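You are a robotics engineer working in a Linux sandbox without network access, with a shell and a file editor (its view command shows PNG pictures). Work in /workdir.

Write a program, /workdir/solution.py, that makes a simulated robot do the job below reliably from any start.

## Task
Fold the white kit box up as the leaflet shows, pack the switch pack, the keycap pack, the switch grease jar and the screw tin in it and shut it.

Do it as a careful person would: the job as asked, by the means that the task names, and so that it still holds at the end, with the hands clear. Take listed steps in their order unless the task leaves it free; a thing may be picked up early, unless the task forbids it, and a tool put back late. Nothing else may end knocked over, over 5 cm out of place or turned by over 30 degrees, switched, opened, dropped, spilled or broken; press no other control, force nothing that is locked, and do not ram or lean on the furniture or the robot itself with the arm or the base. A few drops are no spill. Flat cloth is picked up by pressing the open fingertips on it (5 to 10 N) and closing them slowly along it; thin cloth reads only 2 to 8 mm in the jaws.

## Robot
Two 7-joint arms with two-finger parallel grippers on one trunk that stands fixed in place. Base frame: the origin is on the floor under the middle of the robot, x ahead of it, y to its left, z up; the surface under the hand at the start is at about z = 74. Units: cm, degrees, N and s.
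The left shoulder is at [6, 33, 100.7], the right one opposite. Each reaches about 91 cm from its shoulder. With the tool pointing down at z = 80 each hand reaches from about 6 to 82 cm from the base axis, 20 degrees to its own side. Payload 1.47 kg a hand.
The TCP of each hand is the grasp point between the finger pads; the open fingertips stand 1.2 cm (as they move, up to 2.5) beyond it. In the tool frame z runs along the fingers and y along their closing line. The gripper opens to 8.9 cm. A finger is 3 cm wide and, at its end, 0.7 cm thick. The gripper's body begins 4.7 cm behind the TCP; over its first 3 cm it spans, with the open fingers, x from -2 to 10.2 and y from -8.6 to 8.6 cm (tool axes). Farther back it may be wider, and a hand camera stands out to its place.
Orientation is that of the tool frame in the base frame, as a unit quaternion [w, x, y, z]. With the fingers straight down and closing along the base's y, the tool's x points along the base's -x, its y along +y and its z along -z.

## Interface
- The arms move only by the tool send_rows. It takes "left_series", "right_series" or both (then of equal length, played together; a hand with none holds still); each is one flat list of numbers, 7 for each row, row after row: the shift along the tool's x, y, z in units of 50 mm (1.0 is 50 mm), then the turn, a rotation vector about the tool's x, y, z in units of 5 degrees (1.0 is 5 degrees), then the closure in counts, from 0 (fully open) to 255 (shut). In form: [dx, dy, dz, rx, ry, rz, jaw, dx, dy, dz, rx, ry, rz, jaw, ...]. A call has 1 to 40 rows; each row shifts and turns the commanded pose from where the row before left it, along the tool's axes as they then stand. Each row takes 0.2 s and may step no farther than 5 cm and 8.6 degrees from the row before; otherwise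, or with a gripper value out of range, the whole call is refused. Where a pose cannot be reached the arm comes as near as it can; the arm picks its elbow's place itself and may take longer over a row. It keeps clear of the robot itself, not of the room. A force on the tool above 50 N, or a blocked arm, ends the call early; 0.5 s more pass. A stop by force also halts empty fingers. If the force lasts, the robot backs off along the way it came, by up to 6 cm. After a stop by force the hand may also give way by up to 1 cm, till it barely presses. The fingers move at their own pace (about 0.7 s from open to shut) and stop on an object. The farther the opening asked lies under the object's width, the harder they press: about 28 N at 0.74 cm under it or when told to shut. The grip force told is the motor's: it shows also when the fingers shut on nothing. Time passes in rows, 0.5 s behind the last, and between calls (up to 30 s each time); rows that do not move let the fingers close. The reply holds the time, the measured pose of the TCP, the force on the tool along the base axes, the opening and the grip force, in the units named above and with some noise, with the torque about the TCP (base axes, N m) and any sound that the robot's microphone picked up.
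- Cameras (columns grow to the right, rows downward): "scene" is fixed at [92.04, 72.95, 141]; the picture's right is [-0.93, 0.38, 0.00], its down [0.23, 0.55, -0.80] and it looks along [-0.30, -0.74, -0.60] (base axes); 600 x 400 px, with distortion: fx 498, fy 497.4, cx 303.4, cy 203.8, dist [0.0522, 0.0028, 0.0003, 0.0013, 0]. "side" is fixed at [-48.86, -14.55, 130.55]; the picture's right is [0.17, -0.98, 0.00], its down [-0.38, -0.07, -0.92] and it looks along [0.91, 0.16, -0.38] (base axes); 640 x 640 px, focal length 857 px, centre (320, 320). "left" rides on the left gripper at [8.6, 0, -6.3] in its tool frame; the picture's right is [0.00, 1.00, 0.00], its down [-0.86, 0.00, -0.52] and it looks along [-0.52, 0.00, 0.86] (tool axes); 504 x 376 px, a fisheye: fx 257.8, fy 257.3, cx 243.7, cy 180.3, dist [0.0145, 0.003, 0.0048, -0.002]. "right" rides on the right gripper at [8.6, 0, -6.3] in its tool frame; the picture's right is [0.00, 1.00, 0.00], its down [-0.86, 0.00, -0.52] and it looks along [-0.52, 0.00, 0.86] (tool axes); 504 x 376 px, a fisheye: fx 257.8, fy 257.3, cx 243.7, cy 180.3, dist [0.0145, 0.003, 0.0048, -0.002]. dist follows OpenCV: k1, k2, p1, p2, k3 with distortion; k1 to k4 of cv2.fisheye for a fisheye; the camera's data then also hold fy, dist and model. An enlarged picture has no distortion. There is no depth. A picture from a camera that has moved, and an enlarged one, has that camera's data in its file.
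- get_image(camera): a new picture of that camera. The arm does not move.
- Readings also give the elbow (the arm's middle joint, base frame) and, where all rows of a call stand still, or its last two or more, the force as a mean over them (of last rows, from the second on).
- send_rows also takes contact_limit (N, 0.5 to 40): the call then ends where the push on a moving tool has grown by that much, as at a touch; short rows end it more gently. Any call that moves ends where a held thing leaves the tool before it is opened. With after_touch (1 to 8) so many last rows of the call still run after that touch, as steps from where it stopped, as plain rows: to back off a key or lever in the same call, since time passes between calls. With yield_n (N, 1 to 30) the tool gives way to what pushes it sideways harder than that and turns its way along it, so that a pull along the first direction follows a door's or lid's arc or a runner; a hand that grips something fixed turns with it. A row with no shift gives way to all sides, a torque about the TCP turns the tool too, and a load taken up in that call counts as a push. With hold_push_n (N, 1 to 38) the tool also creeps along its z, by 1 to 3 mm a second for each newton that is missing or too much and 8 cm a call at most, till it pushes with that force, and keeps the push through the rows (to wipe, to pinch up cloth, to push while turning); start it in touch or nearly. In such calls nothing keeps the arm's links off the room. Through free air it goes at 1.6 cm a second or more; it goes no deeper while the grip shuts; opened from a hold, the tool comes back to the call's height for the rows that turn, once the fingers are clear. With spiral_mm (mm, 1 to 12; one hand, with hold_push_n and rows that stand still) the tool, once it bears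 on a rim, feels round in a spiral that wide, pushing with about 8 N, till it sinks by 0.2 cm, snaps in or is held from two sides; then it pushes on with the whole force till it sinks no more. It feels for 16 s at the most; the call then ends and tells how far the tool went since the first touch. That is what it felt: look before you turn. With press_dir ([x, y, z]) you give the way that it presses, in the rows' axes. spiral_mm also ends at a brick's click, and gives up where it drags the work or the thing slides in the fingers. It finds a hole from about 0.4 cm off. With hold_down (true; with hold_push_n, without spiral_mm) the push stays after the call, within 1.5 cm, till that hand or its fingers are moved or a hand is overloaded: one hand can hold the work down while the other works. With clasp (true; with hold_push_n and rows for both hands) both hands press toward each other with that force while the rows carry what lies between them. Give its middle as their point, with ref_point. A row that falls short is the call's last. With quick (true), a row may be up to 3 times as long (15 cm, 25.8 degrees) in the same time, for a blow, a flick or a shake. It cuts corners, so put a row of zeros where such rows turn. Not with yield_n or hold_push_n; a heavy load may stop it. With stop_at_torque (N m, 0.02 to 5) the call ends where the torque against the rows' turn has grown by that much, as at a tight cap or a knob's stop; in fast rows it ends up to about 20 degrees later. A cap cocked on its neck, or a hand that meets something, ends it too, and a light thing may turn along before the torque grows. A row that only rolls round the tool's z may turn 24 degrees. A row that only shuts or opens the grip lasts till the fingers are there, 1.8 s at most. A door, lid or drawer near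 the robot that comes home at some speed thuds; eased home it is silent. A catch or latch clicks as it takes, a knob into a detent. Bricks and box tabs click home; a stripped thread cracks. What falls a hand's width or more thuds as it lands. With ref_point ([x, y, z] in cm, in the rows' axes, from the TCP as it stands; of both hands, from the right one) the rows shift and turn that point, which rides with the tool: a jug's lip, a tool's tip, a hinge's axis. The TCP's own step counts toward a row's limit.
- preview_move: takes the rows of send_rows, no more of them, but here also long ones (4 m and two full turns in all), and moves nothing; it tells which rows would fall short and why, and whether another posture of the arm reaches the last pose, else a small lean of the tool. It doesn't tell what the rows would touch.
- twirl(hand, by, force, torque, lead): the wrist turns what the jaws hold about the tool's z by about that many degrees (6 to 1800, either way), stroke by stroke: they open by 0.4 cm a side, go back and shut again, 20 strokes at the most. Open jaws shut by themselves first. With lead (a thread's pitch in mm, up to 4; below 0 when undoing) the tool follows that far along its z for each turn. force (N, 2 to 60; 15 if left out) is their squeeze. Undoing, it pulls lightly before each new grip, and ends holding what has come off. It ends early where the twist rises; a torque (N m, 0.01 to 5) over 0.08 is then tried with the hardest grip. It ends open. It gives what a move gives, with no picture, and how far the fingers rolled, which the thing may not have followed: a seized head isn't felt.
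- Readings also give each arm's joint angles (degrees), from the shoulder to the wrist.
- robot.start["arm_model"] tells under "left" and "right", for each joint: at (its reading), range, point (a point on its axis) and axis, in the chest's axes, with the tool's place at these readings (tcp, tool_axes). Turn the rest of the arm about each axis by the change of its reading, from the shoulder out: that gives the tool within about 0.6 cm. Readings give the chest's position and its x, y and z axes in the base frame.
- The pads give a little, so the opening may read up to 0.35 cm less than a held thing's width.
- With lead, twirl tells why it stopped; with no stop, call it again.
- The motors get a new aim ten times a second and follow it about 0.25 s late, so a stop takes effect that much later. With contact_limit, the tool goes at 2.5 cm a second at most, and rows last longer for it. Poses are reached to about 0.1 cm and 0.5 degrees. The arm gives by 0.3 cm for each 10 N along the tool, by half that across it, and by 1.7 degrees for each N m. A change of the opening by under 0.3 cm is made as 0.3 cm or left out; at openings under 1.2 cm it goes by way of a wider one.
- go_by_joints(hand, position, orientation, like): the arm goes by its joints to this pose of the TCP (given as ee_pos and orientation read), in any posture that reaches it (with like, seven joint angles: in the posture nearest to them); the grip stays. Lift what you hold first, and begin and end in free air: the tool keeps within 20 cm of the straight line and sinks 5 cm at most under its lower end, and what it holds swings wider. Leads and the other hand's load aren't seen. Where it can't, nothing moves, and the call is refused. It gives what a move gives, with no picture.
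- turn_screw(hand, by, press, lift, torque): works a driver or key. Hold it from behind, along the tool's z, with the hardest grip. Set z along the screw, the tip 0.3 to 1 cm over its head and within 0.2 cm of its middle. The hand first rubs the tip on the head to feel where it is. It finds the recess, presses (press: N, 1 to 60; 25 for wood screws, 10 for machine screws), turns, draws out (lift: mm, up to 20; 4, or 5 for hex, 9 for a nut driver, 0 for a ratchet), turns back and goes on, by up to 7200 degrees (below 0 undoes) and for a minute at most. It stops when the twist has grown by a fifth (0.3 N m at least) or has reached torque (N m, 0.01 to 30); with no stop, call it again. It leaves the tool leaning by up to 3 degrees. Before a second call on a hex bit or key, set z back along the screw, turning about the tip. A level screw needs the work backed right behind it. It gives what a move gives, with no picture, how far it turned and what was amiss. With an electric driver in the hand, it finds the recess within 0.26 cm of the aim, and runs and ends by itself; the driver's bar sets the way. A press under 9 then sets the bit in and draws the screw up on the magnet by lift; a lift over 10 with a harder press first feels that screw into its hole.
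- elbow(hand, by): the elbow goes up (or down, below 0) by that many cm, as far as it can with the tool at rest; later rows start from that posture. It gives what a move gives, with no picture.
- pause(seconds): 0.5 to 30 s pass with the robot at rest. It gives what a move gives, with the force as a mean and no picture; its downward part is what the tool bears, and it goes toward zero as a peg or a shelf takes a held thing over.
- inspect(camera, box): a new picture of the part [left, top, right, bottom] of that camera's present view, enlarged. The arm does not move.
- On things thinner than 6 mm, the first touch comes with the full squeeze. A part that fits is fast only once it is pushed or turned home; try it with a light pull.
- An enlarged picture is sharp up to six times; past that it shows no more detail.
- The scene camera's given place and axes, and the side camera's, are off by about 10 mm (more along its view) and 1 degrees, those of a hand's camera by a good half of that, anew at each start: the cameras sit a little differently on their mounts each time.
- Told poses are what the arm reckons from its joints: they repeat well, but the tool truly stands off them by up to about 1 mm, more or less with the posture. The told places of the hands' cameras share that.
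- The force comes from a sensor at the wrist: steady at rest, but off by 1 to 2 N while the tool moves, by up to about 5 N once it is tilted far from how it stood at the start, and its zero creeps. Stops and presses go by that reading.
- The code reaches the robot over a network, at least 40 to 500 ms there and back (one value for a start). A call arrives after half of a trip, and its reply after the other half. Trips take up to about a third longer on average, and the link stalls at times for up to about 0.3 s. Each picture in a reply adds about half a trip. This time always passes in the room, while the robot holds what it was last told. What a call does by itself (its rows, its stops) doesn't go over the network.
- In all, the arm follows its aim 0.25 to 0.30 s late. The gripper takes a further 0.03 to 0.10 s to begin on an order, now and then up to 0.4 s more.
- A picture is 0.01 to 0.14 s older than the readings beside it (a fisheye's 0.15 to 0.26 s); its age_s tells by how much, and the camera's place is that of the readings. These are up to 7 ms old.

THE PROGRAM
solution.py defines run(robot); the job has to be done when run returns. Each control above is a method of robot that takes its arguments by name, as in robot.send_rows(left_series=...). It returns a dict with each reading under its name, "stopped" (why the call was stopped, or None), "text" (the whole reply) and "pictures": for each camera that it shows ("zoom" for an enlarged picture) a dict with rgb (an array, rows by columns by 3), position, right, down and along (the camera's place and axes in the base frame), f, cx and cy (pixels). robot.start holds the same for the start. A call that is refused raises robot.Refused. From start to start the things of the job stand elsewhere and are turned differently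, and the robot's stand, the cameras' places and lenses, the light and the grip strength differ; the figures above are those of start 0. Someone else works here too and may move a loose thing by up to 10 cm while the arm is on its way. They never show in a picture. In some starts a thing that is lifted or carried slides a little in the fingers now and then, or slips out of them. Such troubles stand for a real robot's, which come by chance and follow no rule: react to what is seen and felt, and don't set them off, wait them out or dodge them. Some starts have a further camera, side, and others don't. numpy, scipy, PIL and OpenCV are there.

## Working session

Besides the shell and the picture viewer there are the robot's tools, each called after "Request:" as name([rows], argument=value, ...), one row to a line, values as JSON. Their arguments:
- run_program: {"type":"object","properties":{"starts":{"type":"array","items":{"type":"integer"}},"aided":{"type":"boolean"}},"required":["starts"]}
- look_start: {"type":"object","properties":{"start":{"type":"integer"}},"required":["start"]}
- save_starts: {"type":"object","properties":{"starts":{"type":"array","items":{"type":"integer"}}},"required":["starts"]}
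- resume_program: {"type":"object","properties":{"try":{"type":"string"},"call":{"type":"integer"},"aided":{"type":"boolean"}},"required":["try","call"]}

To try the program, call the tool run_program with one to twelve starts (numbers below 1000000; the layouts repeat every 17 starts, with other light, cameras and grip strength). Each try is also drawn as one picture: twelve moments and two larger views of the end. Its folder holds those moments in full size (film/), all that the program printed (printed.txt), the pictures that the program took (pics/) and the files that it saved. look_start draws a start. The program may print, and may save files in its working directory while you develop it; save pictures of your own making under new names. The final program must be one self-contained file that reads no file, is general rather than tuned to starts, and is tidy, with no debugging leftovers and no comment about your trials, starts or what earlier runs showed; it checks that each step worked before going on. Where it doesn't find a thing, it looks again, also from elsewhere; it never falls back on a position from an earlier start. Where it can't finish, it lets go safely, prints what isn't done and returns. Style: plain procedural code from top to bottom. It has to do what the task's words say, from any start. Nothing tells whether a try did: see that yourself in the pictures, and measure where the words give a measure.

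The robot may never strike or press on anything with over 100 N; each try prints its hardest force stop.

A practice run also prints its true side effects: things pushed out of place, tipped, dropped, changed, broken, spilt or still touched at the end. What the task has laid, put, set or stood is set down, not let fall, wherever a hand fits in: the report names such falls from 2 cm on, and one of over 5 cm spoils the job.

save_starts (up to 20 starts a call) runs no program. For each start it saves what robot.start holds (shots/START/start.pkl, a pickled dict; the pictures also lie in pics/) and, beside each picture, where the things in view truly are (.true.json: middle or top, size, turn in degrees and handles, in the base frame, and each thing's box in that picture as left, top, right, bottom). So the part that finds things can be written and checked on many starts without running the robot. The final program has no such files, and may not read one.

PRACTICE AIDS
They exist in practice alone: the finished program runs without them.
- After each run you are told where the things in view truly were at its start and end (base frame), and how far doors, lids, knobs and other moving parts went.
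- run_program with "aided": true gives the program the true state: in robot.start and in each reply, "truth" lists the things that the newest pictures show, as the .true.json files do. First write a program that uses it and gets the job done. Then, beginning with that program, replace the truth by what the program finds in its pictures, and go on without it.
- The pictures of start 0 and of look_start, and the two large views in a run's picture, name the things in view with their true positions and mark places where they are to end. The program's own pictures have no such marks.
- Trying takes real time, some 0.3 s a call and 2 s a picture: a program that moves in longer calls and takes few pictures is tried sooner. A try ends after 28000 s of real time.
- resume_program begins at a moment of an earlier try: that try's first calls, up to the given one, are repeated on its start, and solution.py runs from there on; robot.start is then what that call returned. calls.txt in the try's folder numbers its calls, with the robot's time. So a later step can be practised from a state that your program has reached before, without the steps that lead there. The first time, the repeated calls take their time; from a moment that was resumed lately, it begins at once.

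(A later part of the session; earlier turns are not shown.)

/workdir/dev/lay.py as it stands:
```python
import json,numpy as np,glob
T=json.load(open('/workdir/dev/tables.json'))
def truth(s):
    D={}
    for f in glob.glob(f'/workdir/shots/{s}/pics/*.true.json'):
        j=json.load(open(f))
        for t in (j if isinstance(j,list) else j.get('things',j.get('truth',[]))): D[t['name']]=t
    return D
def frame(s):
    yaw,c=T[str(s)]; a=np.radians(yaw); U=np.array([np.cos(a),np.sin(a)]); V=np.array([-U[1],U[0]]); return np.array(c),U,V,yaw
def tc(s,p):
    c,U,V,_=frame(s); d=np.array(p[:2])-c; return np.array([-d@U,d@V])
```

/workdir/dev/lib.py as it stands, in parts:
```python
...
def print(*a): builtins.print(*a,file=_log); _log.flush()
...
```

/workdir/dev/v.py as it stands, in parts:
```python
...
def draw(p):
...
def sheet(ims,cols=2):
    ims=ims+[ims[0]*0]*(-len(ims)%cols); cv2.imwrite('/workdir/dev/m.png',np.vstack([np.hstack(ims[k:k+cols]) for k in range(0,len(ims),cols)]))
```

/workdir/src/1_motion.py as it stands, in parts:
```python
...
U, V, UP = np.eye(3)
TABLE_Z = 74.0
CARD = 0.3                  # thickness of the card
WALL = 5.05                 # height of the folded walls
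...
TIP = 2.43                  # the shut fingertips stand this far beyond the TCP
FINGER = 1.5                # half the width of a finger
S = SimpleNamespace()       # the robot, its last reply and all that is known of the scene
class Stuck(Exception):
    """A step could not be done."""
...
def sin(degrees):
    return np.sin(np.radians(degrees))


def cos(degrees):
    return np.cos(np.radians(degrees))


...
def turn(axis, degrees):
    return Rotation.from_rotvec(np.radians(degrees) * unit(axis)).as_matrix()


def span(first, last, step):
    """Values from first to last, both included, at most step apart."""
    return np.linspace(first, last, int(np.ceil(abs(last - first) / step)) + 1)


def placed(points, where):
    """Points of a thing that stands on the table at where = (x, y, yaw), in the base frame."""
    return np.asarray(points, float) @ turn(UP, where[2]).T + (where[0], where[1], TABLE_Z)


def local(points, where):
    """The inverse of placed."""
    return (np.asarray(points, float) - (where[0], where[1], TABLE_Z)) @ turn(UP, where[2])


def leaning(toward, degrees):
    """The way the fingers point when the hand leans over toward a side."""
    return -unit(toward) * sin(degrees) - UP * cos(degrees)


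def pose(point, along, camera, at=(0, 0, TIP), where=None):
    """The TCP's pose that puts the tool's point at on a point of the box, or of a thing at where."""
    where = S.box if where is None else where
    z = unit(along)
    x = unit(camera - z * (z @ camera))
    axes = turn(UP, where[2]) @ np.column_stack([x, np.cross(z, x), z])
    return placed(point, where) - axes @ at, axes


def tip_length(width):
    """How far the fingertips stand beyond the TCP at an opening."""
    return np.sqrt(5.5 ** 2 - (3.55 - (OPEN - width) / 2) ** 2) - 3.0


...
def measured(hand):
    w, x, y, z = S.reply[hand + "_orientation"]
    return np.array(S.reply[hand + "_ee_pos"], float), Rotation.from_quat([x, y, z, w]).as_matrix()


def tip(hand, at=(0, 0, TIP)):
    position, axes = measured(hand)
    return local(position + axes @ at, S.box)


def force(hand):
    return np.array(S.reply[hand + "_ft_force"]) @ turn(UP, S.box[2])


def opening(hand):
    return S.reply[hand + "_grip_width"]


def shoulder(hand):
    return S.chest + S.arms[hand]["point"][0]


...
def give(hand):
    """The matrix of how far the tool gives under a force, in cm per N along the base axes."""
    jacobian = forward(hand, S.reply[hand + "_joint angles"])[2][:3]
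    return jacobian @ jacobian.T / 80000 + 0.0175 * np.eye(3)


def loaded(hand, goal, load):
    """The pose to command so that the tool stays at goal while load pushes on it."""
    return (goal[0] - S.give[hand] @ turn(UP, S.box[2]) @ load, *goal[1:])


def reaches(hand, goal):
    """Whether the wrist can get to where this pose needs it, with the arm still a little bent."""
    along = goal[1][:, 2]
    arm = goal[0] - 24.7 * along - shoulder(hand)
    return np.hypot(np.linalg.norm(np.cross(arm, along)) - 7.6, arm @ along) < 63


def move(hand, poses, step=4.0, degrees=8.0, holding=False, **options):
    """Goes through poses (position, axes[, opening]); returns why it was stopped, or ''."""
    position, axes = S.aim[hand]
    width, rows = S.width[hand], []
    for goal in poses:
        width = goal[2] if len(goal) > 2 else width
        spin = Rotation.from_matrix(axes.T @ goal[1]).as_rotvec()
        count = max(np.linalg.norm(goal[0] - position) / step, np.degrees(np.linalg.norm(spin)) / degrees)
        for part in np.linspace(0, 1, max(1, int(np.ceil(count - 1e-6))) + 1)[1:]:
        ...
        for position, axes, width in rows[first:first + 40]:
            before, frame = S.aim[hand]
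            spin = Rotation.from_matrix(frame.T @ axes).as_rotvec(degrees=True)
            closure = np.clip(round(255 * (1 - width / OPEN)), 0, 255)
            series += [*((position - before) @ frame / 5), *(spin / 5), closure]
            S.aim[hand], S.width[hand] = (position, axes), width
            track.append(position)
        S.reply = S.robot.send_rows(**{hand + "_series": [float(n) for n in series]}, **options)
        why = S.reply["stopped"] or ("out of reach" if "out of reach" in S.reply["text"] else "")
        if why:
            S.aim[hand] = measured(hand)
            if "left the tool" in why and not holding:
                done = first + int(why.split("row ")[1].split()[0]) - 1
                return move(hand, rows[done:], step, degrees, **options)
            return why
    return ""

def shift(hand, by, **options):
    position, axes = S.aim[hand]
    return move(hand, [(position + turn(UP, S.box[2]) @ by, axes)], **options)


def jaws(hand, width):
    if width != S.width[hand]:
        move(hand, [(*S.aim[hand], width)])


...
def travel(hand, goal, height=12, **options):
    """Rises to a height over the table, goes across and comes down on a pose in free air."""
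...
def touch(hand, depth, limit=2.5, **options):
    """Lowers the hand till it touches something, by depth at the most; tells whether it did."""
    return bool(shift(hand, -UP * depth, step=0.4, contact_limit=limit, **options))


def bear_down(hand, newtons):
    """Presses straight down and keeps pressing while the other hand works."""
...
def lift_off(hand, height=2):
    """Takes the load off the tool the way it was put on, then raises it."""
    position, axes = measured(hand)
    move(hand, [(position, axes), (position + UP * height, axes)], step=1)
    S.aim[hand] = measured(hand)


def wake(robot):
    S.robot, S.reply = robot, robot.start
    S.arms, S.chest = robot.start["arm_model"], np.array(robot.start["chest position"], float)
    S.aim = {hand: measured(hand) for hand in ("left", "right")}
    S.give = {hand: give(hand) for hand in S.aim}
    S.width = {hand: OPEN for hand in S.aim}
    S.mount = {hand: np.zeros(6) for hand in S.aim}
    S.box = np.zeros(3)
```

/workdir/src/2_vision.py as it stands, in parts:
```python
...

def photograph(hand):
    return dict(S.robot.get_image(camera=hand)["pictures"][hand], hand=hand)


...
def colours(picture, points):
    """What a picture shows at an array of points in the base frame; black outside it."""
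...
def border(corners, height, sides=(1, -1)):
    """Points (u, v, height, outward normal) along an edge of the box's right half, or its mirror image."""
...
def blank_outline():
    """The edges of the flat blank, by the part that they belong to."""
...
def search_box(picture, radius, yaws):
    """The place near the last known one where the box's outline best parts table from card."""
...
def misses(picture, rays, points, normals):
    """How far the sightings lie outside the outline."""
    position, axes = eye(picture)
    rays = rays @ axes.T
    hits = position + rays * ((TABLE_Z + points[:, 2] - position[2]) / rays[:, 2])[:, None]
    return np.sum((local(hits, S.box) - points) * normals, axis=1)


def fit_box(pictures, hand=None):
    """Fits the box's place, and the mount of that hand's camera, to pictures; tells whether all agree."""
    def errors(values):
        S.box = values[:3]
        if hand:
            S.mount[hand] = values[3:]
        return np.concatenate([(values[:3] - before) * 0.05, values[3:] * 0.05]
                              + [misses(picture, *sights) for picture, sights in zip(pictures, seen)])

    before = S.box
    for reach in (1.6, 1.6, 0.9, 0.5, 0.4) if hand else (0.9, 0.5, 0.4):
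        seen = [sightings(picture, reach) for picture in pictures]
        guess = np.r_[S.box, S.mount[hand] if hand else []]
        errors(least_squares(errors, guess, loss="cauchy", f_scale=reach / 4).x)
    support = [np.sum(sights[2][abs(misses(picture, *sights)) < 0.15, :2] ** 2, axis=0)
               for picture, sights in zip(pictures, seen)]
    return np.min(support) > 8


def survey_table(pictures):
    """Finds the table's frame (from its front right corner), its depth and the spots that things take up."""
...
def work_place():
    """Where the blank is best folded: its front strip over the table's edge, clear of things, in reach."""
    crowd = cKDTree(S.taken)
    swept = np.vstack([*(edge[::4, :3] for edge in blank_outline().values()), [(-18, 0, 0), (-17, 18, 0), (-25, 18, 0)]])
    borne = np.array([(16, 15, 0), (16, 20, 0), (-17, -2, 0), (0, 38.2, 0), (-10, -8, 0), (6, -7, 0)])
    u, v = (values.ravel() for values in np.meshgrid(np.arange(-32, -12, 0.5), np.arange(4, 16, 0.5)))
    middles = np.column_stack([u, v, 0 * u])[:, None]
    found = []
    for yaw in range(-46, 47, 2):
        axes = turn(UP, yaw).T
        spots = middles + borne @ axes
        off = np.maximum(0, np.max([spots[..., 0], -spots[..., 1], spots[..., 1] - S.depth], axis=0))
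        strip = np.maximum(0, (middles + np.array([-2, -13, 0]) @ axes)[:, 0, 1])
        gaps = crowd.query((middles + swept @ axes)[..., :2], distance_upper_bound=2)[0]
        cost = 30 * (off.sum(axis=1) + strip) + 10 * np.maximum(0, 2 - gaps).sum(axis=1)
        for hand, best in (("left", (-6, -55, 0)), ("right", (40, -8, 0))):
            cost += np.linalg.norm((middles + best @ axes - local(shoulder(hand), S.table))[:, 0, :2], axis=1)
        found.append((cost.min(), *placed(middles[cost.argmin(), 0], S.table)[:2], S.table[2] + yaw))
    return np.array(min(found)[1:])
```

```bash
cd /workdir; python3 - <<'E'
import re
s=open('src/1_motion.py').read()
s=s.replace('''def pose(point, along, camera''','''def spoke(out, degrees):
    """The direction of a panel that pointed out when flat, once it is folded up by degrees."""
    return out * cos(degrees) + UP * sin(degrees)


def swung(points, hinge, out, degrees):
    """Where points of such a panel get to."""
    return hinge + (points - hinge) @ turn(np.cross(out, UP), degrees).T


def apart(first, second):
    """How far two places (x, y, yaw) of the box differ, in cm at its far parts."""
    return np.linalg.norm(placed([20 * V, -15 * V], first) - placed([20 * V, -15 * V], second), axis=1).max()


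def pose(point, along, camera''')
s=s.replace('''def move(hand, poses''','''def in_reach(hand, point, along, camera, where=None):
    """The fingers' direction along, tipped toward the shoulder by as little as reaching a point needs."""
    toward = local(shoulder(hand), S.box if where is None else where) - point
    for degrees in range(0, 46, 3):
        tipped = turn(np.cross(UP, toward), degrees) @ along
        if reaches(hand, pose(point, tipped, camera, where=where)):
            return tipped
    raise Stuck(f"a place is out of the {hand} hand's reach")


def move(hand, poses''')
s=s.replace('''        why = S.reply["stopped"] or''','''        S.clicks += sum(line.count("click") for line in S.reply["text"].splitlines() if line.startswith("heard"))
        why = S.reply["stopped"] or''')
s=s.replace('''    S.box = np.zeros(3)''','''    S.box, S.clicks = np.zeros(3), 0''')
open('src/1_motion.py','w').write(s)
s=open('src/2_vision.py').read()
s=s.replace('''    """Fits the box's place, and the mount of that hand's camera, to pictures; tells whether all agree."""''','''    """Fits the box's place, and the mount of that hand's camera, to pictures.

    Returns for each picture how many sightings bear the fit out, across the box and along it.
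    """''')
s=s.replace('''    support = [np.sum(sights[2][abs(misses(picture, *sights)) < 0.15, :2] ** 2, axis=0)
               for picture, sights in zip(pictures, seen)]
    return np.min(support) > 8
''','''    return np.array([np.sum(sights[2][abs(misses(picture, *sights)) < 0.15, :2] ** 2, axis=0)
                     for picture, sights in zip(pictures, seen)])


def fold_angle(picture, edge_at, angles):
    """The angle at which a panel's brown cut edge, with the points edge_at(angle), shows; 0 if at none."""
    rgb = colours(picture, placed([edge_at(angle) for angle in angles], S.box))
    brown = np.median((rgb[..., 0] - rgb[..., 2]) / (rgb.mean(axis=2) + 20), axis=1)
    brown = gaussian_filter1d(brown, 1)
    return angles[brown.argmax()] if brown.max() > BROWN else 0
''')
s=s.replace("[(-18, 0, 0), (-17, 18, 0), (-25, 18, 0)]])","\n                       [(-18, 0, 0), (-17, 18, 0), (-25, 18, 0), (-25, 21, 0), (-19, 24, 0)]])").replace("blank_outline().values()), \n","blank_outline().values()),\n")
s=s.replace("(16, 15, 0), (16, 20, 0)","(16.5, 15, 0), (16.5, 20, 0)")
s=s.replace('''def photograph(hand):
''','''BROWN = 0.1


def photograph(hand):
    move(hand, [S.aim[hand]])
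''')
open('src/2_vision.py','w').write(s)
E
cat > src/3_track.py <<'E'


# ---------------------------------------------------------------------------------- keeping track of the box

def other(hand):
    return "left" if hand == "right" else "right"


def hover(hand, point, camera, where=None):
    """Brings a hand over a point, upright as far as its reach allows."""
    goal = pose(point, in_reach(hand, point, -UP, np.array(camera), where), np.array(camera), where=where)
    if np.linalg.norm(goal[0] - S.aim[hand][0]) > 1:
        travel(hand, goal, point[2] + TIP)


def look(hand, point, camera, where=None):
    hover(hand, point, camera, where)
    return photograph(hand)


def discover_box():
    """Finds the flat blank with the right hand's camera, which is calibrated on it; returns the pictures."""
    middle = np.r_[(S.aim["left"][0] + S.aim["right"][0])[:2] / 2, 0]
    position, axes = S.aim["right"]
    for offset in ((0, 0, 0), (12, 0, 0), (0, -15, 0), (12, 0, 8)):
        if any(offset):
            travel("right", (position + offset, axes))
        pictures = [photograph("right")]
        S.box, S.mount["right"] = middle, np.zeros(6)
        S.box = search_box(pictures[0], 35, range(-180, 180, 3))
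        if fit_box(pictures, "right").min() > 8:
            views = [look("right", *view) for view in (((-1, 4, 19), -U), ((0, 9, 19), V), ((7, 6, 17), U))]
            if fit_box(views, "right").min() > 8:
                return pictures + views
    raise Stuck("the box was not found")


def calibrate_left():
    """Finds how the left hand's camera sits on its mount; returns the pictures."""
    for _ in range(3):
        views = [look("left", *view) for view in (((-1, 5, 17), V), ((-7, 2, 17), -U), ((0, -2, 17), -V))]
        before = S.box
        if fit_box(views + [photograph("right")], "left").min() > 8:
            return views
        S.box, S.mount["left"] = before, np.zeros(6)
        find_box()
    raise Stuck("the left hand's pictures of the box do not agree")


def find_box():
    """Looks from the hands' lookouts where the box is now, and searches for it if it has been moved."""
    last = S.box
    for rise in (0, 6, 12):
        pictures = [look(hand, point + UP * rise, camera, last) for hand, (point, camera) in S.lookout.items()]
        for picture in [None] + pictures:
            S.box = last
            if picture:
                S.box = search_box(picture, 12 + rise, last[2] + np.arange(-30, 31, 3))
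            support = fit_box(pictures)
            if min(*support.sum(axis=0), *support.sum(axis=1)) > 8:
                return
        S.box = last
    raise Stuck("the box was lost from sight")


def hold(hand, spot, along, camera, newtons, at=(0, 0, TIP)):
    """Pins the box down at a spot, and checks with the other hand's camera that it is still in place."""
    for _ in range(4):
        find_box()
        expected = S.box
        hover(other(hand), *S.lookout[other(hand)])
        jaws(hand, 0)
        travel(hand, pose((*spot[:2], 8), in_reach(hand, spot + 2 * UP, along, camera), camera, at))
        if touch(hand, 9 - spot[2]) and tip(hand, at)[2] < spot[2] + 1.5:
            bear_down(hand, newtons)
            if fit_box([photograph(other(hand))]).sum() > 8 and apart(S.box, expected) < 0.8:
                return
            S.box = expected
        lift_off(hand, 8)
    raise Stuck("the box could not be held down")


def let_go(hand):
    """Takes the working hand out of the way, then ends this hand's hold."""
    hover(other(hand), *S.lookout[other(hand)])
    lift_off(hand)


def bring_box():
    """Slides the box by its right side to the work place, unless it is there."""
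    def grip(distance, where):
        return pose(SIDE + distance * spoke(U, S.angle["right side"]), -spoke(U, S.angle["right side"]), V,
                    where=where)

    for _ in range(4):
        find_box()
        if apart(S.box, S.work) < 2:
            return
        jaws("right", 4)
        travel("right", grip(7, S.box))
        if not move("right", [grip(2.4, S.box)], step=0.5, contact_limit=4):
            jaws("right", 0)
            if 0.12 < opening("right") < 0.7:
                move("right", [grip(2.4, S.work)] * 2, step=0.8, degrees=2, holding=True)
                position, axes = measured("right")
                yaw = np.degrees(np.arctan2(-axes[0, 0], axes[1, 0]))
                S.box = np.r_[(position - grip(2.4, (0, 0, yaw))[0])[:2], yaw]
        jaws("right", 4)
        move("right", [grip(10, S.box)], step=2)
        jaws("right", 0)
    raise Stuck("the box could not be brought to the table's edge")
E
cat > src/4_fold.py <<'E'


# ---------------------------------------------------------------------------------- folding

SIDE = np.array([10.15, 0, CARD / 2])
WING = np.array([9.71, 17.7, CARD / 2])
BACK = np.array([0, 6.15, CARD / 2])


def panel(hinge, out, length, half, moment, most, rest, height):
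    """A panel: the middle of its hinge, the way it points, its length and half the width of its free edge,
    the moment (N cm) that bends it, how far it is bent and the angle at which it is to rest."""
    return SimpleNamespace(**locals())


MIRROR = np.array([-1, 1, 1])
PANELS = {"right side": panel(SIDE, U, 4.85, 5, 16, 142, 72, WALL),
          "left side": panel(SIDE * MIRROR, -U, 4.85, 5, 16, 142, 72, WALL),
          "right wing": panel(WING, U, 3.69, 1.7, 14, 162, 83, 4),
          "left wing": panel(WING * MIRROR, -U, 3.69, 1.7, 14, 160, 83, 4),
          "flap": panel(np.array([0, 22.27, CARD / 2]), V, 3.93, 7, 24, 130, 70, 4)}


def free_edge(name, degrees):
    """Points along a panel's free edge, when it is folded up by degrees."""
    part = PANELS[name]
    length = part.length + (0.3 if "wing" in name else 0)
    along = np.linspace(-part.half, part.half, 15)[:, None] * np.cross(part.out, UP)
    return part.hinge + length * spoke(part.out, degrees) + along


def blade(hand, part, out, up, load=(0, 0, 0)):
    """The pose with the inner edge of the shut fingertips at out and up from the foot of a panel's hinge."""
    point = (*(part.hinge + part.out * out)[:2], up)
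    return loaded(hand, pose(point, -UP, part.out, (-FINGER, 0, TIP)), load)


def prise(hand, part):
    """Presses the fingers against a flat panel's edge and lifts it by friction; tells whether it came."""
    out, length = part.out, part.length
    lift = part.moment / length
    push = 4.5 + 1.4 * lift

    def at():
        point = tip(hand, (-FINGER, 0, TIP))
        return (point - part.hinge) @ out, point[2]

    travel(hand, blade(hand, part, length + 0.45, 0.9), 19)
    if not touch(hand, 1.6, 3):
        return False
    move(hand, [blade(hand, part, length + 0.45, at()[1] - 0.03, 3 * UP)] * 2)
    floor = at()[1]
    move(hand, [blade(hand, part, length - 0.05, floor, 3 * out + 3 * UP)]
         + [blade(hand, part, length - 0.1, floor, push * out + 3 * UP)] * 2, step=0.2)
    edge, radius = at()[0], length - 0.1
    move(hand, [blade(hand, part, edge + radius * (cos(a) - 1) + 0.1 * sin(a),
                      floor + radius * sin(a) + 0.1 * (1 - cos(a)),
                      push * spoke(out, a) + lift * min(1, a / 15) * spoke(out, a - 90))
                for a in range(0, 53, 4)], step=0.5)
    came = force(hand) @ spoke(out, 52) > 3
    move(hand, [blade(hand, part, edge - length * (1 - cos(52)) + 1.1, length * sin(52) - 0.3),
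                blade(hand, part, edge + 0.7, length * sin(22))], step=1)
    return came


def overbend(hand, part, most):
    """Sweeps a panel that already stands off the table over to most degrees, and lets it spring back."""
    out, length = part.out, part.length
    drop = length * sin(22) - 0.4
    lowest = length * sin(62) - drop

    def over(a):
        radius = min(length - 0.9, lowest + (a - 90) / 40)
        return blade(hand, part, radius * cos(a) + 0.15 * sin(a), 0.15 + radius * sin(a) - 0.15 * cos(a),
                     spoke(out, a - 90) * part.moment / radius)

    move(hand, [blade(hand, part, length + 0.9, 0.4)], step=1.5)
    move(hand, [blade(hand, part, length * cos(a) + 0.15 * sin(a), length * sin(a) - drop,
                      out * 1.6 * part.moment / length) for a in range(22, 63, 5)]
         + [over(a) for a in span(90, most, 5)] + [over(most)], step=0.6)
    move(hand, [over(a) for a in span(most, 95, 10)] + [blade(hand, part, length * cos(75) + 1, lowest)], step=1.5)


def crease(hand, name, slack):
    """Folds a panel up till it rests at its angle, or at most slack degrees under it."""
    part = PANELS[name]
    angle, most = 0, part.most
    jaws(hand, 0)
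    for _ in range(4):
        if angle > 15:
            move(hand, [blade(hand, part, part.length + 0.9, 7)])
        if angle > 15 or prise(hand, part):
            overbend(hand, part, most)
        position, axes = S.aim[hand]
        move(hand, [(np.r_[position[:2], TABLE_Z + 10], axes), blade(hand, part, 0, 12)])
        angle = fold_angle(photograph(hand), lambda a: free_edge(name, a), range(121))
        if angle >= part.rest - slack:
            S.angle[name] = angle
            foot = np.linspace(-1, 1, 2)[:, None] * np.cross(UP, part.out) * (part.half + 1)
            S.outline[name] = border((part.hinge + part.out * CARD / 2 + foot)[:, :2], part.height, [1])
            return
        if angle > 55:
            most = min(172, most + 1.6 * (part.rest - angle))
    raise Stuck(f"the {name} did not stay up")


def fold_ear(hand, end):
    """Turns the ear at the front (end -1) or back (end 1) of this hand's side wall inward."""
    name = hand + " side"
    part = PANELS[name]
    out, hinge = part.out, part.hinge + 5.83 * end * V
    along = in_reach(hand, hinge + 3.5 * out + 5 * end * V + UP, leaning(out, 8), out)

    def push(a, clear=0.0):
        ear, face = end * V * cos(a) - out * sin(a), out * cos(a) + end * V * sin(a)
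        corner = out * np.interp(a, [65, 90, 115], [1.2, 0, -1.4]) + end * V
        return pose(hinge + 4 * ear + (CARD / 2 + clear) * face + corner + 0.7 * UP, along, out)

    def top_edge(a):
        flat = hinge + 4.63 * out + np.linspace(1, 3.4, 15)[:, None] * end * V
        return swung(swung(flat, hinge, end * V, a), part.hinge, out, S.angle[name])

    most = 172 if end > 0 else 134
    for _ in range(3):
        travel(hand, push(0, 2.2))
        move(hand, [push(a) for a in span(0, most, 7)] + [push(most)] * 2, step=0.8)
        move(hand, [push(a) for a in span(most, 65, 10)], step=1.5)
        shift(hand, 11 * UP, step=3)
        picture = photograph(hand)
        S.angle[name] = fold_angle(picture, lambda a: free_edge(name, a), range(121))
        if fold_angle(picture, top_edge, range(0, 121, 2)) > (80 if end > 0 else 55):
            return
        most += 3
    raise Stuck(f"an ear of the {name} did not stay in")


def roll_front_wall():
    """Rolls the front strip up over the ears and down inside, and ends pinching the double wall."""
    root = np.array([-2, -6.16, CARD / 2])

    def finger(point, lean, aside, short=0.0, width=0.0, load=(0, 0, 0)):
        at = (0, width / 2 + aside, tip_length(width) - short)
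        return loaded("left", (*pose(point, leaning(-V, lean), -U, at), width), load)

    def on_strip(wall, inner, distance):
        top = inner - np.interp(inner - wall, [0, 20, 65, 180], [0, 10, 13, 90])
        return (root + 4.78 * spoke(-V, wall) + 0.69 * spoke(-V, top) + distance * spoke(-V, inner)
                + CARD / 2 * spoke(-V, inner - 90))

    def lean(a):
        return np.interp(a, [60, 100, 140, 170, 200], [40, 16, -8, -8, 0])

    travel("left", finger(root - 11.2 * V - 0.3 * UP, 40, 0.65, 0.8))
    poses = [finger(root + 10.05 * spoke(-V, a) + CARD / 2 * spoke(-V, a - 90), 40, 0.65, 0.8,
                    load=2 * spoke(-V, a) + 2.5 * min(1, a / 10) * spoke(-V, a - 90)) for a in range(0, 51, 5)]
    for a in range(65, 181, 5):
        load = (np.interp(a, [60, 100, 130], [2.5, 1.5, 0]) * spoke(-V, a - 90)
                + np.interp(a, [60, 100, 120, 180], [1, 5, 8, 6.5]) * UP)
        poses.append(finger(on_strip(min(80, a - 19), a, np.interp(a, [60, 80], [3.8, 3.6])), lean(a),
                            np.interp(a, [100, 180], [0.6, 0.3]), np.interp(a, [100, 180], [0.2, 0]), load=load))
    move("left", poses + poses[-1:] * 2, step=1)
    move("left", [finger(on_strip(80, 180, 3.6 - 0.3 * width / 4.6), lean(180), 0.3, 0, width, 6.5 * UP)
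                  for width in [*np.linspace(0.9, 4.6, 9), 4.6, 4.6]], step=1)
    for angles in (range(185, 201, 5), range(205, 216, 5), range(220, 241, 5), range(245, 261, 5)):
        poses = []
        for a in angles:
            wall, aside = np.interp(a, [195, 225], [80, 90]), np.interp(a, [180, 200], [0.3, 0])
            point = on_strip(wall, a, 3.6)
            outside = root[1] - 4.78 * cos(wall) - np.interp(a, [190, 205], [0.55, 0.15])
            poses.append(finger(point, lean(a), aside, 0, min(4.6, point[1] - outside - aside),
                                np.interp(a, [180, 230, 260], [6.5, 4, 0]) * UP))
        move("left", poses, step=1)
    move("left", [finger(np.array([-2, -5.82, 1.4]), 0, 0)] * 4)


def lock_front_wall():
    """Rocks the pinched wall till it has closed up, then pushes its tabs home; tells whether both clicked."""
    height = tip("left")[2]

    def pinch(rock, newtons):
        goal = pose((-2, -6.31, height), leaning(U, rock), -U, (0, -opening("left") / 2, TIP))
        return loaded("left", goal, newtons * UP)

    S.give["left"] = give("left")
    move("left", [pinch(0, 0)] * 2)
    for rock in (8, -8) * 7:
        if opening("left") > 1:
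            move("left", [pinch(rock, -2)] * 2, degrees=4)
    move("left", [pinch(0, 0)] * 2)
    for newtons in (15, 28, 36, 42, 46, 50):
        if S.clicks < 2 and 0.8 < opening("left") < 1.1 and force("left")[2] < 43:
            move("left", [pinch(0, newtons)] * 3)
    move("left", [pinch(0, 0)] * 2)
    return S.clicks >= 2


def fold_front_wall():
    S.clicks = 0
    for _ in range(2):
        bring_box()
        hold("right", np.array([1, 3, CARD]), leaning(V, 30), V, 30)
        roll_front_wall()
        locked = lock_front_wall() or lock_front_wall()
        jaws("left", 3)
        shift("left", 9 * UP, step=1.5)
        jaws("left", 0)
        let_go("right")
        if locked:
            S.outline["front"] = border([(0, -6.31), (9.9, -6.31)], WALL)
            S.angle["right side"] = S.angle["left side"] = 89
            return
    raise Stuck("the front wall's tabs did not click home")


def raise_lid():
    """Creases the back wall by swinging the lid up by its right wing, and lets it rest half open."""
    wing = S.angle["right wing"]
    tilt = turn(V, 90 - wing)

    def grip(angle, back=0.0):
        lid = turn(U, angle + np.interp(angle, [46, 95], [0, -20]))
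        along = lid @ tilt @ leaning(V, 28)
        point = BACK + 4.75 * spoke(V, angle) + lid @ ((9.71, 6.32, 0) + 1.35 * spoke(U, wing))
        return pose(point - along * back, along, lid @ tilt @ V)

    def flap_edge(a):
        return swung(free_edge("flap", S.angle["flap"]), BACK, V, a)

    for _ in range(2):
        jaws("right", 3)
        travel("right", grip(0, 5))
        move("right", [grip(0)], step=1.5)
        jaws("right", 0)
        why = move("right", [grip(a) for a in [*span(0, 95, 4), 95, 95, *span(91, 46, 4), 46]], step=1.2, holding=True)
        jaws("right", 3)
        position, axes = S.aim["right"]
        move("right", [(position - 6 * axes[:, 2], axes)])
        jaws("right", 0)
        S.angle["back wall"] = fold_angle(look("right", *S.lookout["right"]), flap_edge, range(71))
        if S.angle["back wall"] > 25:
            for name in ("right wing", "left wing", "flap"):
                del S.outline[name]
            return
    raise Stuck("the lid did not stay up")


def fold_box():
    S.outline, S.angle = blank_outline(), {}
    S.lookout = {"right": (np.array([20, 19, 17]), (1, 0.5, 0))}
    home = S.aim["left"]
    S.pictures = [dict(S.robot.start["pictures"]["left"], hand="left")]
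    jaws("right", 0)
    S.pictures += discover_box()
    survey_table(S.pictures)
    S.work = work_place()

    hold("left", np.array([-4.5, 0, CARD]), leaning(-U, 20), -U, 25)
    crease("right", "right side", 8)
    let_go("left")
    travel("left", home)
    bring_box()
    S.pictures += calibrate_left()
    S.lookout["left"] = (np.array([-14, -4, 17]), (-1, -1, 0))
    hold("right", np.array([4.5, 0, CARD]), leaning(U, 20), U, 25)
    crease("left", "left side", 8)

    fold_ear("left", -1)
    fold_ear("left", 1)
    let_go("right")
    hold("left", np.array([-4.5, 0, CARD]), leaning(-U, 20), -U, 25)
    fold_ear("right", -1)
    fold_ear("right", 1)
    let_go("left")

    fold_front_wall()

    for name, spot, newtons, slack in (("right wing", (-3, 17.5), 28, 2), ("left wing", (5, 17.5), 28, 2),
                                       ("flap", (0, 15.5), 32, 6)):
        hold("left", np.array([*spot, CARD]), leaning(-V, 35), -U, newtons)
        crease("right", name, slack)
        let_go("left")
    hold("left", np.array([-4.5, -0.5, CARD]), leaning((-1, -0.25, 0), 14), -U, 25)
    raise_lid()
    let_go("left")
E
cat > dev/trace.py <<'E'


# ---- dev tracing
import time as _time, traceback as _tb, json as _json, pickle as _pickle
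_log=open('log.txt','w'); _T={}; _D=[0]; _t0=_time.time(); _N=dict(calls=0,pics=0)
np.set_printoptions(precision=2,suppress=True,linewidth=200)
def say(*a): print('  '*_D[0]+' '.join(str(x) for x in a),file=_log); _log.flush()
def _short(n): return ''.join(w[0] for w in n[14:].split())
def _angles(): return ' '.join(f"{_short(n)}={t['now']:.0f}" for n,t in _T.items() if 'now' in t and abs(t['now'])>.5)
def _boxerr():
    b=_T.get('white kit box')
    if not b: return ''
    d=local([*b['centre'][:2],74],S.box); return f"err({d[0]:.2f},{d[1]:.2f},{(b['yaw']-S.box[2]+180)%360-180:.1f})"
class _Robot:
    def __init__(s,r): s.r=r; s.start=r.start; s.Refused=r.Refused; s.note(r.start)
    def note(s,r):
        for t in r.get('truth') or []: _T[t['name']]=t
    def __getattr__(s,n):
        def f(**k):
            r=getattr(s.r,n)(**k); s.note(r); _N['calls']+=1
            if n=='get_image':
                _N['pics']+=1; _pickle.dump(dict(box=S.box,mount=S.mount,truth=dict(_T),outline=getattr(S,'outline',None),angle=getattr(S,'angle',None)),open(f"p{_N['calls']:03d}.pkl",'wb'))
            ex=[l for l in r['text'].split('\n') if l and not l.startswith(('time_s','left_','right_','chest','left joints','right joints','stops so far')) and 'as much as was asked' not in l and 'hardest press of' not in l] if n!='get_image' else []
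            if ex: say('>>',_N['calls'],[e[:150] for e in ex])
            if n=='send_rows' and _V:
                h='left' if 'left_series' in k else 'right'; S.reply=r
                say('.',_N['calls'],h[0],len(k[h+'_series'])//7,'tip',tip(h),'F',force(h),'w',opening(h),_angles() if _V>1 else '')
            return r
        return f
_V=0
def _trace(name,verbose=None):
    f=globals()[name]
    def g(*a,**k):
        global _V
        v=_V
        if verbose is not None: _V=verbose
        tag=name+' '+' '.join(str(x) for x in a if isinstance(x,(str,int)))
        if verbose is not None: say('{',tag,'call',_N['calls'],'t',S.reply['time_s'])
        _D[0]+=1
        try: r=f(*a,**k)
        finally: _D[0]-=1; _V=v
        if name=='fit_box': say('fit',_N['calls'],r.round().astype(int).tolist(),S.box,_boxerr())
        elif name=='fold_angle': say('angle',_N['calls'],r,'|',_angles())
        elif name=='bear_down': say('bear',a[0],'tip',tip(a[0]),'F',force(a[0]),'q',S.reply[a[0]+'_joint angles'])
        else: say('}',tag,'->',r if isinstance(r,(bool,np.bool_,str,np.ndarray,tuple)) else '','call',_N['calls'],'t',S.reply['time_s'],_angles() if verbose is not None else '')
        return r
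    globals()[name]=g
for _n in ('fit_box','fold_angle','bear_down','work_place','search_box'): _trace(_n)
for _n,_v in TRACE.items(): _trace(_n,_v)
_run=run
def run(robot):
    try: _run(_Robot(robot))
    except Exception: say(_tb.format_exc())
    say('END',_N,'t',S.reply['time_s'],'real',round(_time.time()-_t0),_angles())
E
cat > dev/build.sh <<'E'
#!/bin/bash
# usage: build.sh [extra.py]  -> solution.py with tracing
cd /workdir; cat src/[0-9]_*.py $1 dev/trace.py > solution.py; python3 -c "import ast;ast.parse(open('solution.py').read())"; python3 -m pyflakes solution.py 2>/dev/null | head
E
chmod +x dev/build.sh
cat > /tmp/d.py <<'E'

def run(robot):
    wake(robot)
    fold_box()
TRACE=dict(hold=0,crease=0,prise=1,overbend=1,fold_ear=0,roll_front_wall=2,lock_front_wall=2,raise_lid=2,bring_box=0,calibrate_left=0,discover_box=0)
E
dev/build.sh /tmp/d.py
cat > /tmp/t.py <<'E'
exec(open('/workdir/dev/v.py').read())
import lay
for s in range(17):
    st=pickle.load(open(f'/workdir/shots/{s}/start.pkl','rb')); wake(SimpleNamespace(start=st)); S.outline=blank_outline()
    pics=[dict(st['pictures'][h],hand=h) for h in ('right','left')]
    S.box=np.r_[(S.aim["left"][0] + S.aim["right"][0])[:2] / 2, 0]; t=time.time()
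    S.box=search_box(pics[0],35,range(-180,180,3)); t=time.time()-t; sup=fit_box(pics[:1],'right'); b=lay.truth(s)['white kit box']
    survey_table(pics); w=work_place()
    print(s,round(t,1),sup,S.box,b['centre'][:2],b['yaw'],'work',w,local(shoulder('left'),w)[:2],local(shoulder('right'),w)[:2],'depth',local(placed((0,0,0),S.box),S.table)[:2],local(placed((0,0,0),w),S.table)[:2])
E
python3 /tmp/t.py
```

```text
0 0.1 [[95.32 41.68]] [  53.24  -10.03 -122.8 ] [52.8, -9.9] -123.0 work [  41.07   -7.73 -133.  ] [ -5.87 -53.41] [42.4 -8.4] depth [-22.98  18.74] [-16.    8.5]
1 0.1 [[83.42 29.58]] [  57.1   -13.88 -135.36] [57.2, -13.8] -135.0 work [  48.93  -13.07 -133.  ] [ -4.42 -62.8 ] [ 43.85 -17.79] depth [-21.21  14.85] [-16.    8.5]
2 0.1 [[13.39  8.61]] [  57.46  -12.02 -138.17] [57.3, -11.8] -138.0 work [  46.26  -10.15 -128.22] [ -9.01 -58.33] [ 42.84 -17.5 ] depth [-22.97  18.32] [-16.5   9. ]
3 0.1 [[86.67 20.33]] [  54.26  -19.82 -137.56] [54.9, -20.7] -137.0 work [  38.05  -14.15 -139.  ] [ -6.74 -56.61] [36.56 -6.8 ] depth [-25.46  22.98] [-18.    7.5]
4 0.1 [[80.57 41.43]] [  44.61  -10.84 -138.14] [44.7, -11.1] -138.0 work [  34.94   -7.65 -129.  ] [-13.4  -48.05] [37.89 -6.52] depth [-19.09  19.09] [-14.5  10. ]
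5 0.1 [[91.3 30.7]] [  54.23  -23.79 -116.91] [53.9, -22.9] -116.0 work [  46.97  -14.86 -135.  ] [ -4.88 -62.83] [ 41.79 -16.16] depth [-17.32  19.45] [-18.5   8. ]
6 0.1 [[76.73 42.27]] [  41.3    -8.79 -146.51] [41.3, -9.1] -146.0 work [  34.31  -13.95 -130.41] [-17.4 -52. ] [32.86 -9.21] depth [-24.08  10.37] [-15.5   9. ]
7 0.1 [[83.59 41.41]] [  44.49  -10.45 -135.6 ] [44.2, -10.4] -136.0 work [  38.78  -11.08 -127.6 ] [-14.92 -52.86] [ 37.36 -12.59] depth [-19.9   12.71] [-15.5   9. ]
8 0.1 [[98.05 34.95]] [  50.97  -27.55 -149.53] [50.3, -27.3] -149.0 work [  45.24  -18.37 -163.44] [ 22.99 -60.41] [41.8   2.85] depth [-21.63  20.06] [-24.    9.5]
9 0.1 [[98.05 43.95]] [  53.65  -12.12 -140.85] [53.4, -11.2] -141.0 work [  45.47  -10.52 -131.  ] [ -6.93 -58.35] [ 42.88 -15.05] depth [-20.15  15.91] [-15.5   9. ]
10 0.1 [[86.79 40.21]] [  51.06   -7.58 -123.29] [51.4, -8.5] -124.0 work [  44.07  -12.41 -119.  ] [-21.26 -55.32] [ 36.46 -23.32] depth [-20.86  12.02] [-12.5  10.5]
11 0.1 [[95.54 24.46]] [  52.86   -7.68 -138.98] [52.7, -7.2] -139.0 work [  38.03   -3.64 -129.  ] [ -8.32 -47.96] [42.97 -6.42] depth [-22.63  23.33] [-15.  10.]
12 0.1 [[60.24 37.76]] [  44.68   -8.47 -111.31] [45.2, -9.0] -112.0 work [  40.89   -6.99 -131.92] [ -6.43 -52.68] [42.68 -8.59] depth [-17.57  12.75] [-16.   9.]
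13 0.1 [[89.58 39.42]] [ 43.01 -18.32 -78.64] [43.1, -17.9] -80.0 work [  39.71  -15.93 -122.94] [-22.72 -54.89] [ 32.67 -19.01] depth [-22.55  12.76] [-25.    9.5]
14 0.1 [[86.51 35.49]] [  56.88  -10.96 -134.87] [57.4, -11.5] -135.0 work [  45.1    -9.97 -129.  ] [ -8.79 -57.44] [ 42.51 -15.9 ] depth [-22.63  18.03] [-15.   9.]
15 0.1 [[76.93 37.07]] [  55.28   -7.97 -156.42] [55.5, -7.6] -157.0 work [  43.65  -11.24 -134.4 ] [ -5.27 -57.84] [ 41.89 -11.67] depth [-26.97  14.01] [-16.5   8. ]
16 0.1 [[90.16 44.84]] [  50.18   -1.   -132.5 ] [49.4, 0.0] -132.0 work [  38.65   -4.46 -127.  ] [-10.26 -48.61] [42.45 -8.89] depth [-25.1  15.2] [-14.5   9.5]
```

```bash
cd /workdir; cat > /tmp/t.py <<'E'
exec(open('/workdir/dev/v.py').read())
ims=[]
for s in (2,12):
    st=pickle.load(open(f'/workdir/shots/{s}/start.pkl','rb')); wake(SimpleNamespace(start=st)); S.outline=blank_outline()
    pics=[dict(st['pictures'][h],hand=h) for h in ('right','left')]
    S.box=np.r_[(S.aim["left"][0] + S.aim["right"][0])[:2] / 2, 0]
    S.box=search_box(pics[0],35,range(-180,180,3)); sup=fit_box(pics[:1],'right'); ims.append(draw(pics[0])); print(S.mount)
    r=pics[0]['rgb']; print(r[130:135,150].tolist(), r[130:135,250].tolist())
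sheet(ims)
E
python3 /tmp/t.py
```

```text
{'left': array([0., 0., 0., 0., 0., 0.]), 'right': array([-0.05, -0.  ,  0.83, -0.29,  0.22,  0.06])}
[[85, 92, 80], [80, 92, 84], [80, 95, 89], [79, 98, 90], [82, 99, 92]] [[197, 182, 165], [201, 184, 167], [207, 188, 171], [206, 189, 175], [206, 189, 178]]
{'left': array([0., 0., 0., 0., 0., 0.]), 'right': array([ 0.08,  0.02, -0.4 , -0.5 ,  0.04, -0.4 ])}
[[58, 84, 85], [58, 83, 85], [58, 82, 84], [58, 82, 83], [58, 82, 84]] [[176, 178, 177], [175, 178, 177], [156, 163, 163], [118, 131, 132], [82, 102, 103]]
```

View /workdir/dev/m.png

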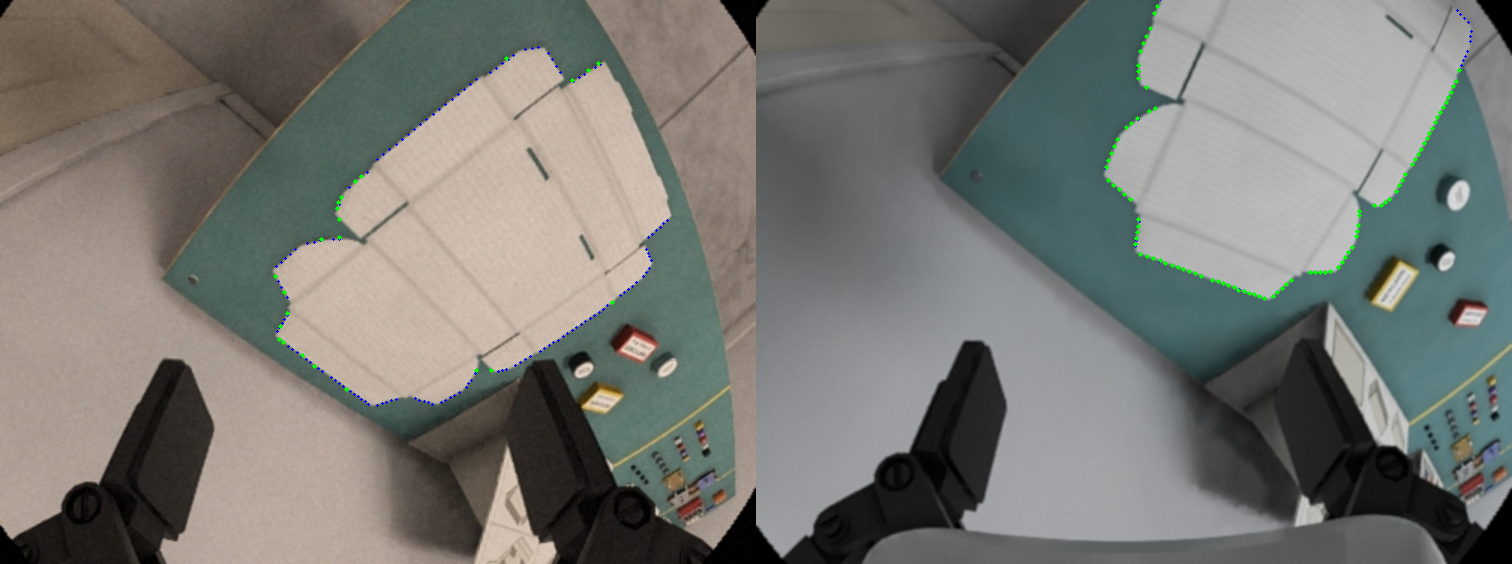

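Request:
save_starts(starts=[17,18,19,20,21,22,23,24,25,26,27,28,29,30,31,32,33,36,53,70])

```text
shots/17: start.pkl, pics/000_scene.true.json, pics/000_right.true.json, pics/000_left.true.json, pics/000_side.true.json
shots/18: start.pkl, pics/000_scene.true.json, pics/000_right.true.json, pics/000_left.true.json, pics/000_side.true.json
shots/19: start.pkl, pics/000_scene.true.json, pics/000_right.true.json, pics/000_left.true.json, pics/000_side.true.json
shots/20: start.pkl, pics/000_scene.true.json, pics/000_right.true.json, pics/000_left.true.json, pics/000_side.true.json
shots/21: start.pkl, pics/000_scene.true.json, pics/000_right.true.json, pics/000_left.true.json, pics/000_side.true.json
shots/22: start.pkl, pics/000_scene.true.json, pics/000_right.true.json, pics/000_left.true.json, pics/000_side.true.json
shots/23: start.pkl, pics/000_scene.true.json, pics/000_right.true.json, pics/000_left.true.json, pics/000_side.true.json
shots/24: start.pkl, pics/000_scene.true.json, pics/000_right.true.json, pics/000_left.true.json, pics/000_side.true.json
shots/25: start.pkl, pics/000_scene.true.json, pics/000_right.true.json, pics/000_left.true.json, pics/000_side.true.json
shots/26: start.pkl, pics/000_scene.true.json, pics/000_right.true.json, pics/000_left.true.json, pics/000_side.true.json
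shots/27: start.pkl, pics/000_scene.true.json, pics/000_right.true.json, pics/000_left.true.json, pics/000_side.true.json
shots/28: start.pkl, pics/000_scene.true.json, pics/000_right.true.json, pics/000_left.true.json, pics/000_side.true.json
shots/29: start.pkl, pics/000_scene.true.json, pics/000_right.true.json, pics/000_left.true.json, pics/000_side.true.json
shots/30: start.pkl, pics/000_scene.true.json, pics/000_right.true.json, pics/000_left.true.json, pics/000_side.true.json
shots/31: start.pkl, pics/000_scene.true.json, pics/000_right.true.json, pics/000_left.true.json, pics/000_side.true.json
shots/32: start.pkl, pics/000_scene.true.json, pics/000_right.true.json, pics/000_left.true.json, pics/000_side.true.json
shots/33: start.pkl, pics/000_scene.true.json, pics/000_right.true.json, pics/000_left.true.json, pics/000_side.true.json
shots/36: start.pkl, pics/000_scene.true.json, pics/000_right.true.json, pics/000_left.true.json, pics/000_side.true.json
shots/53: start.pkl, pics/000_scene.true.json, pics/000_right.true.json, pics/000_left.true.json, pics/000_side.true.json
shots/70: start.pkl, pics/000_scene.true.json, pics/000_right.true.json, pics/000_left.true.json, pics/000_side.true.json
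```

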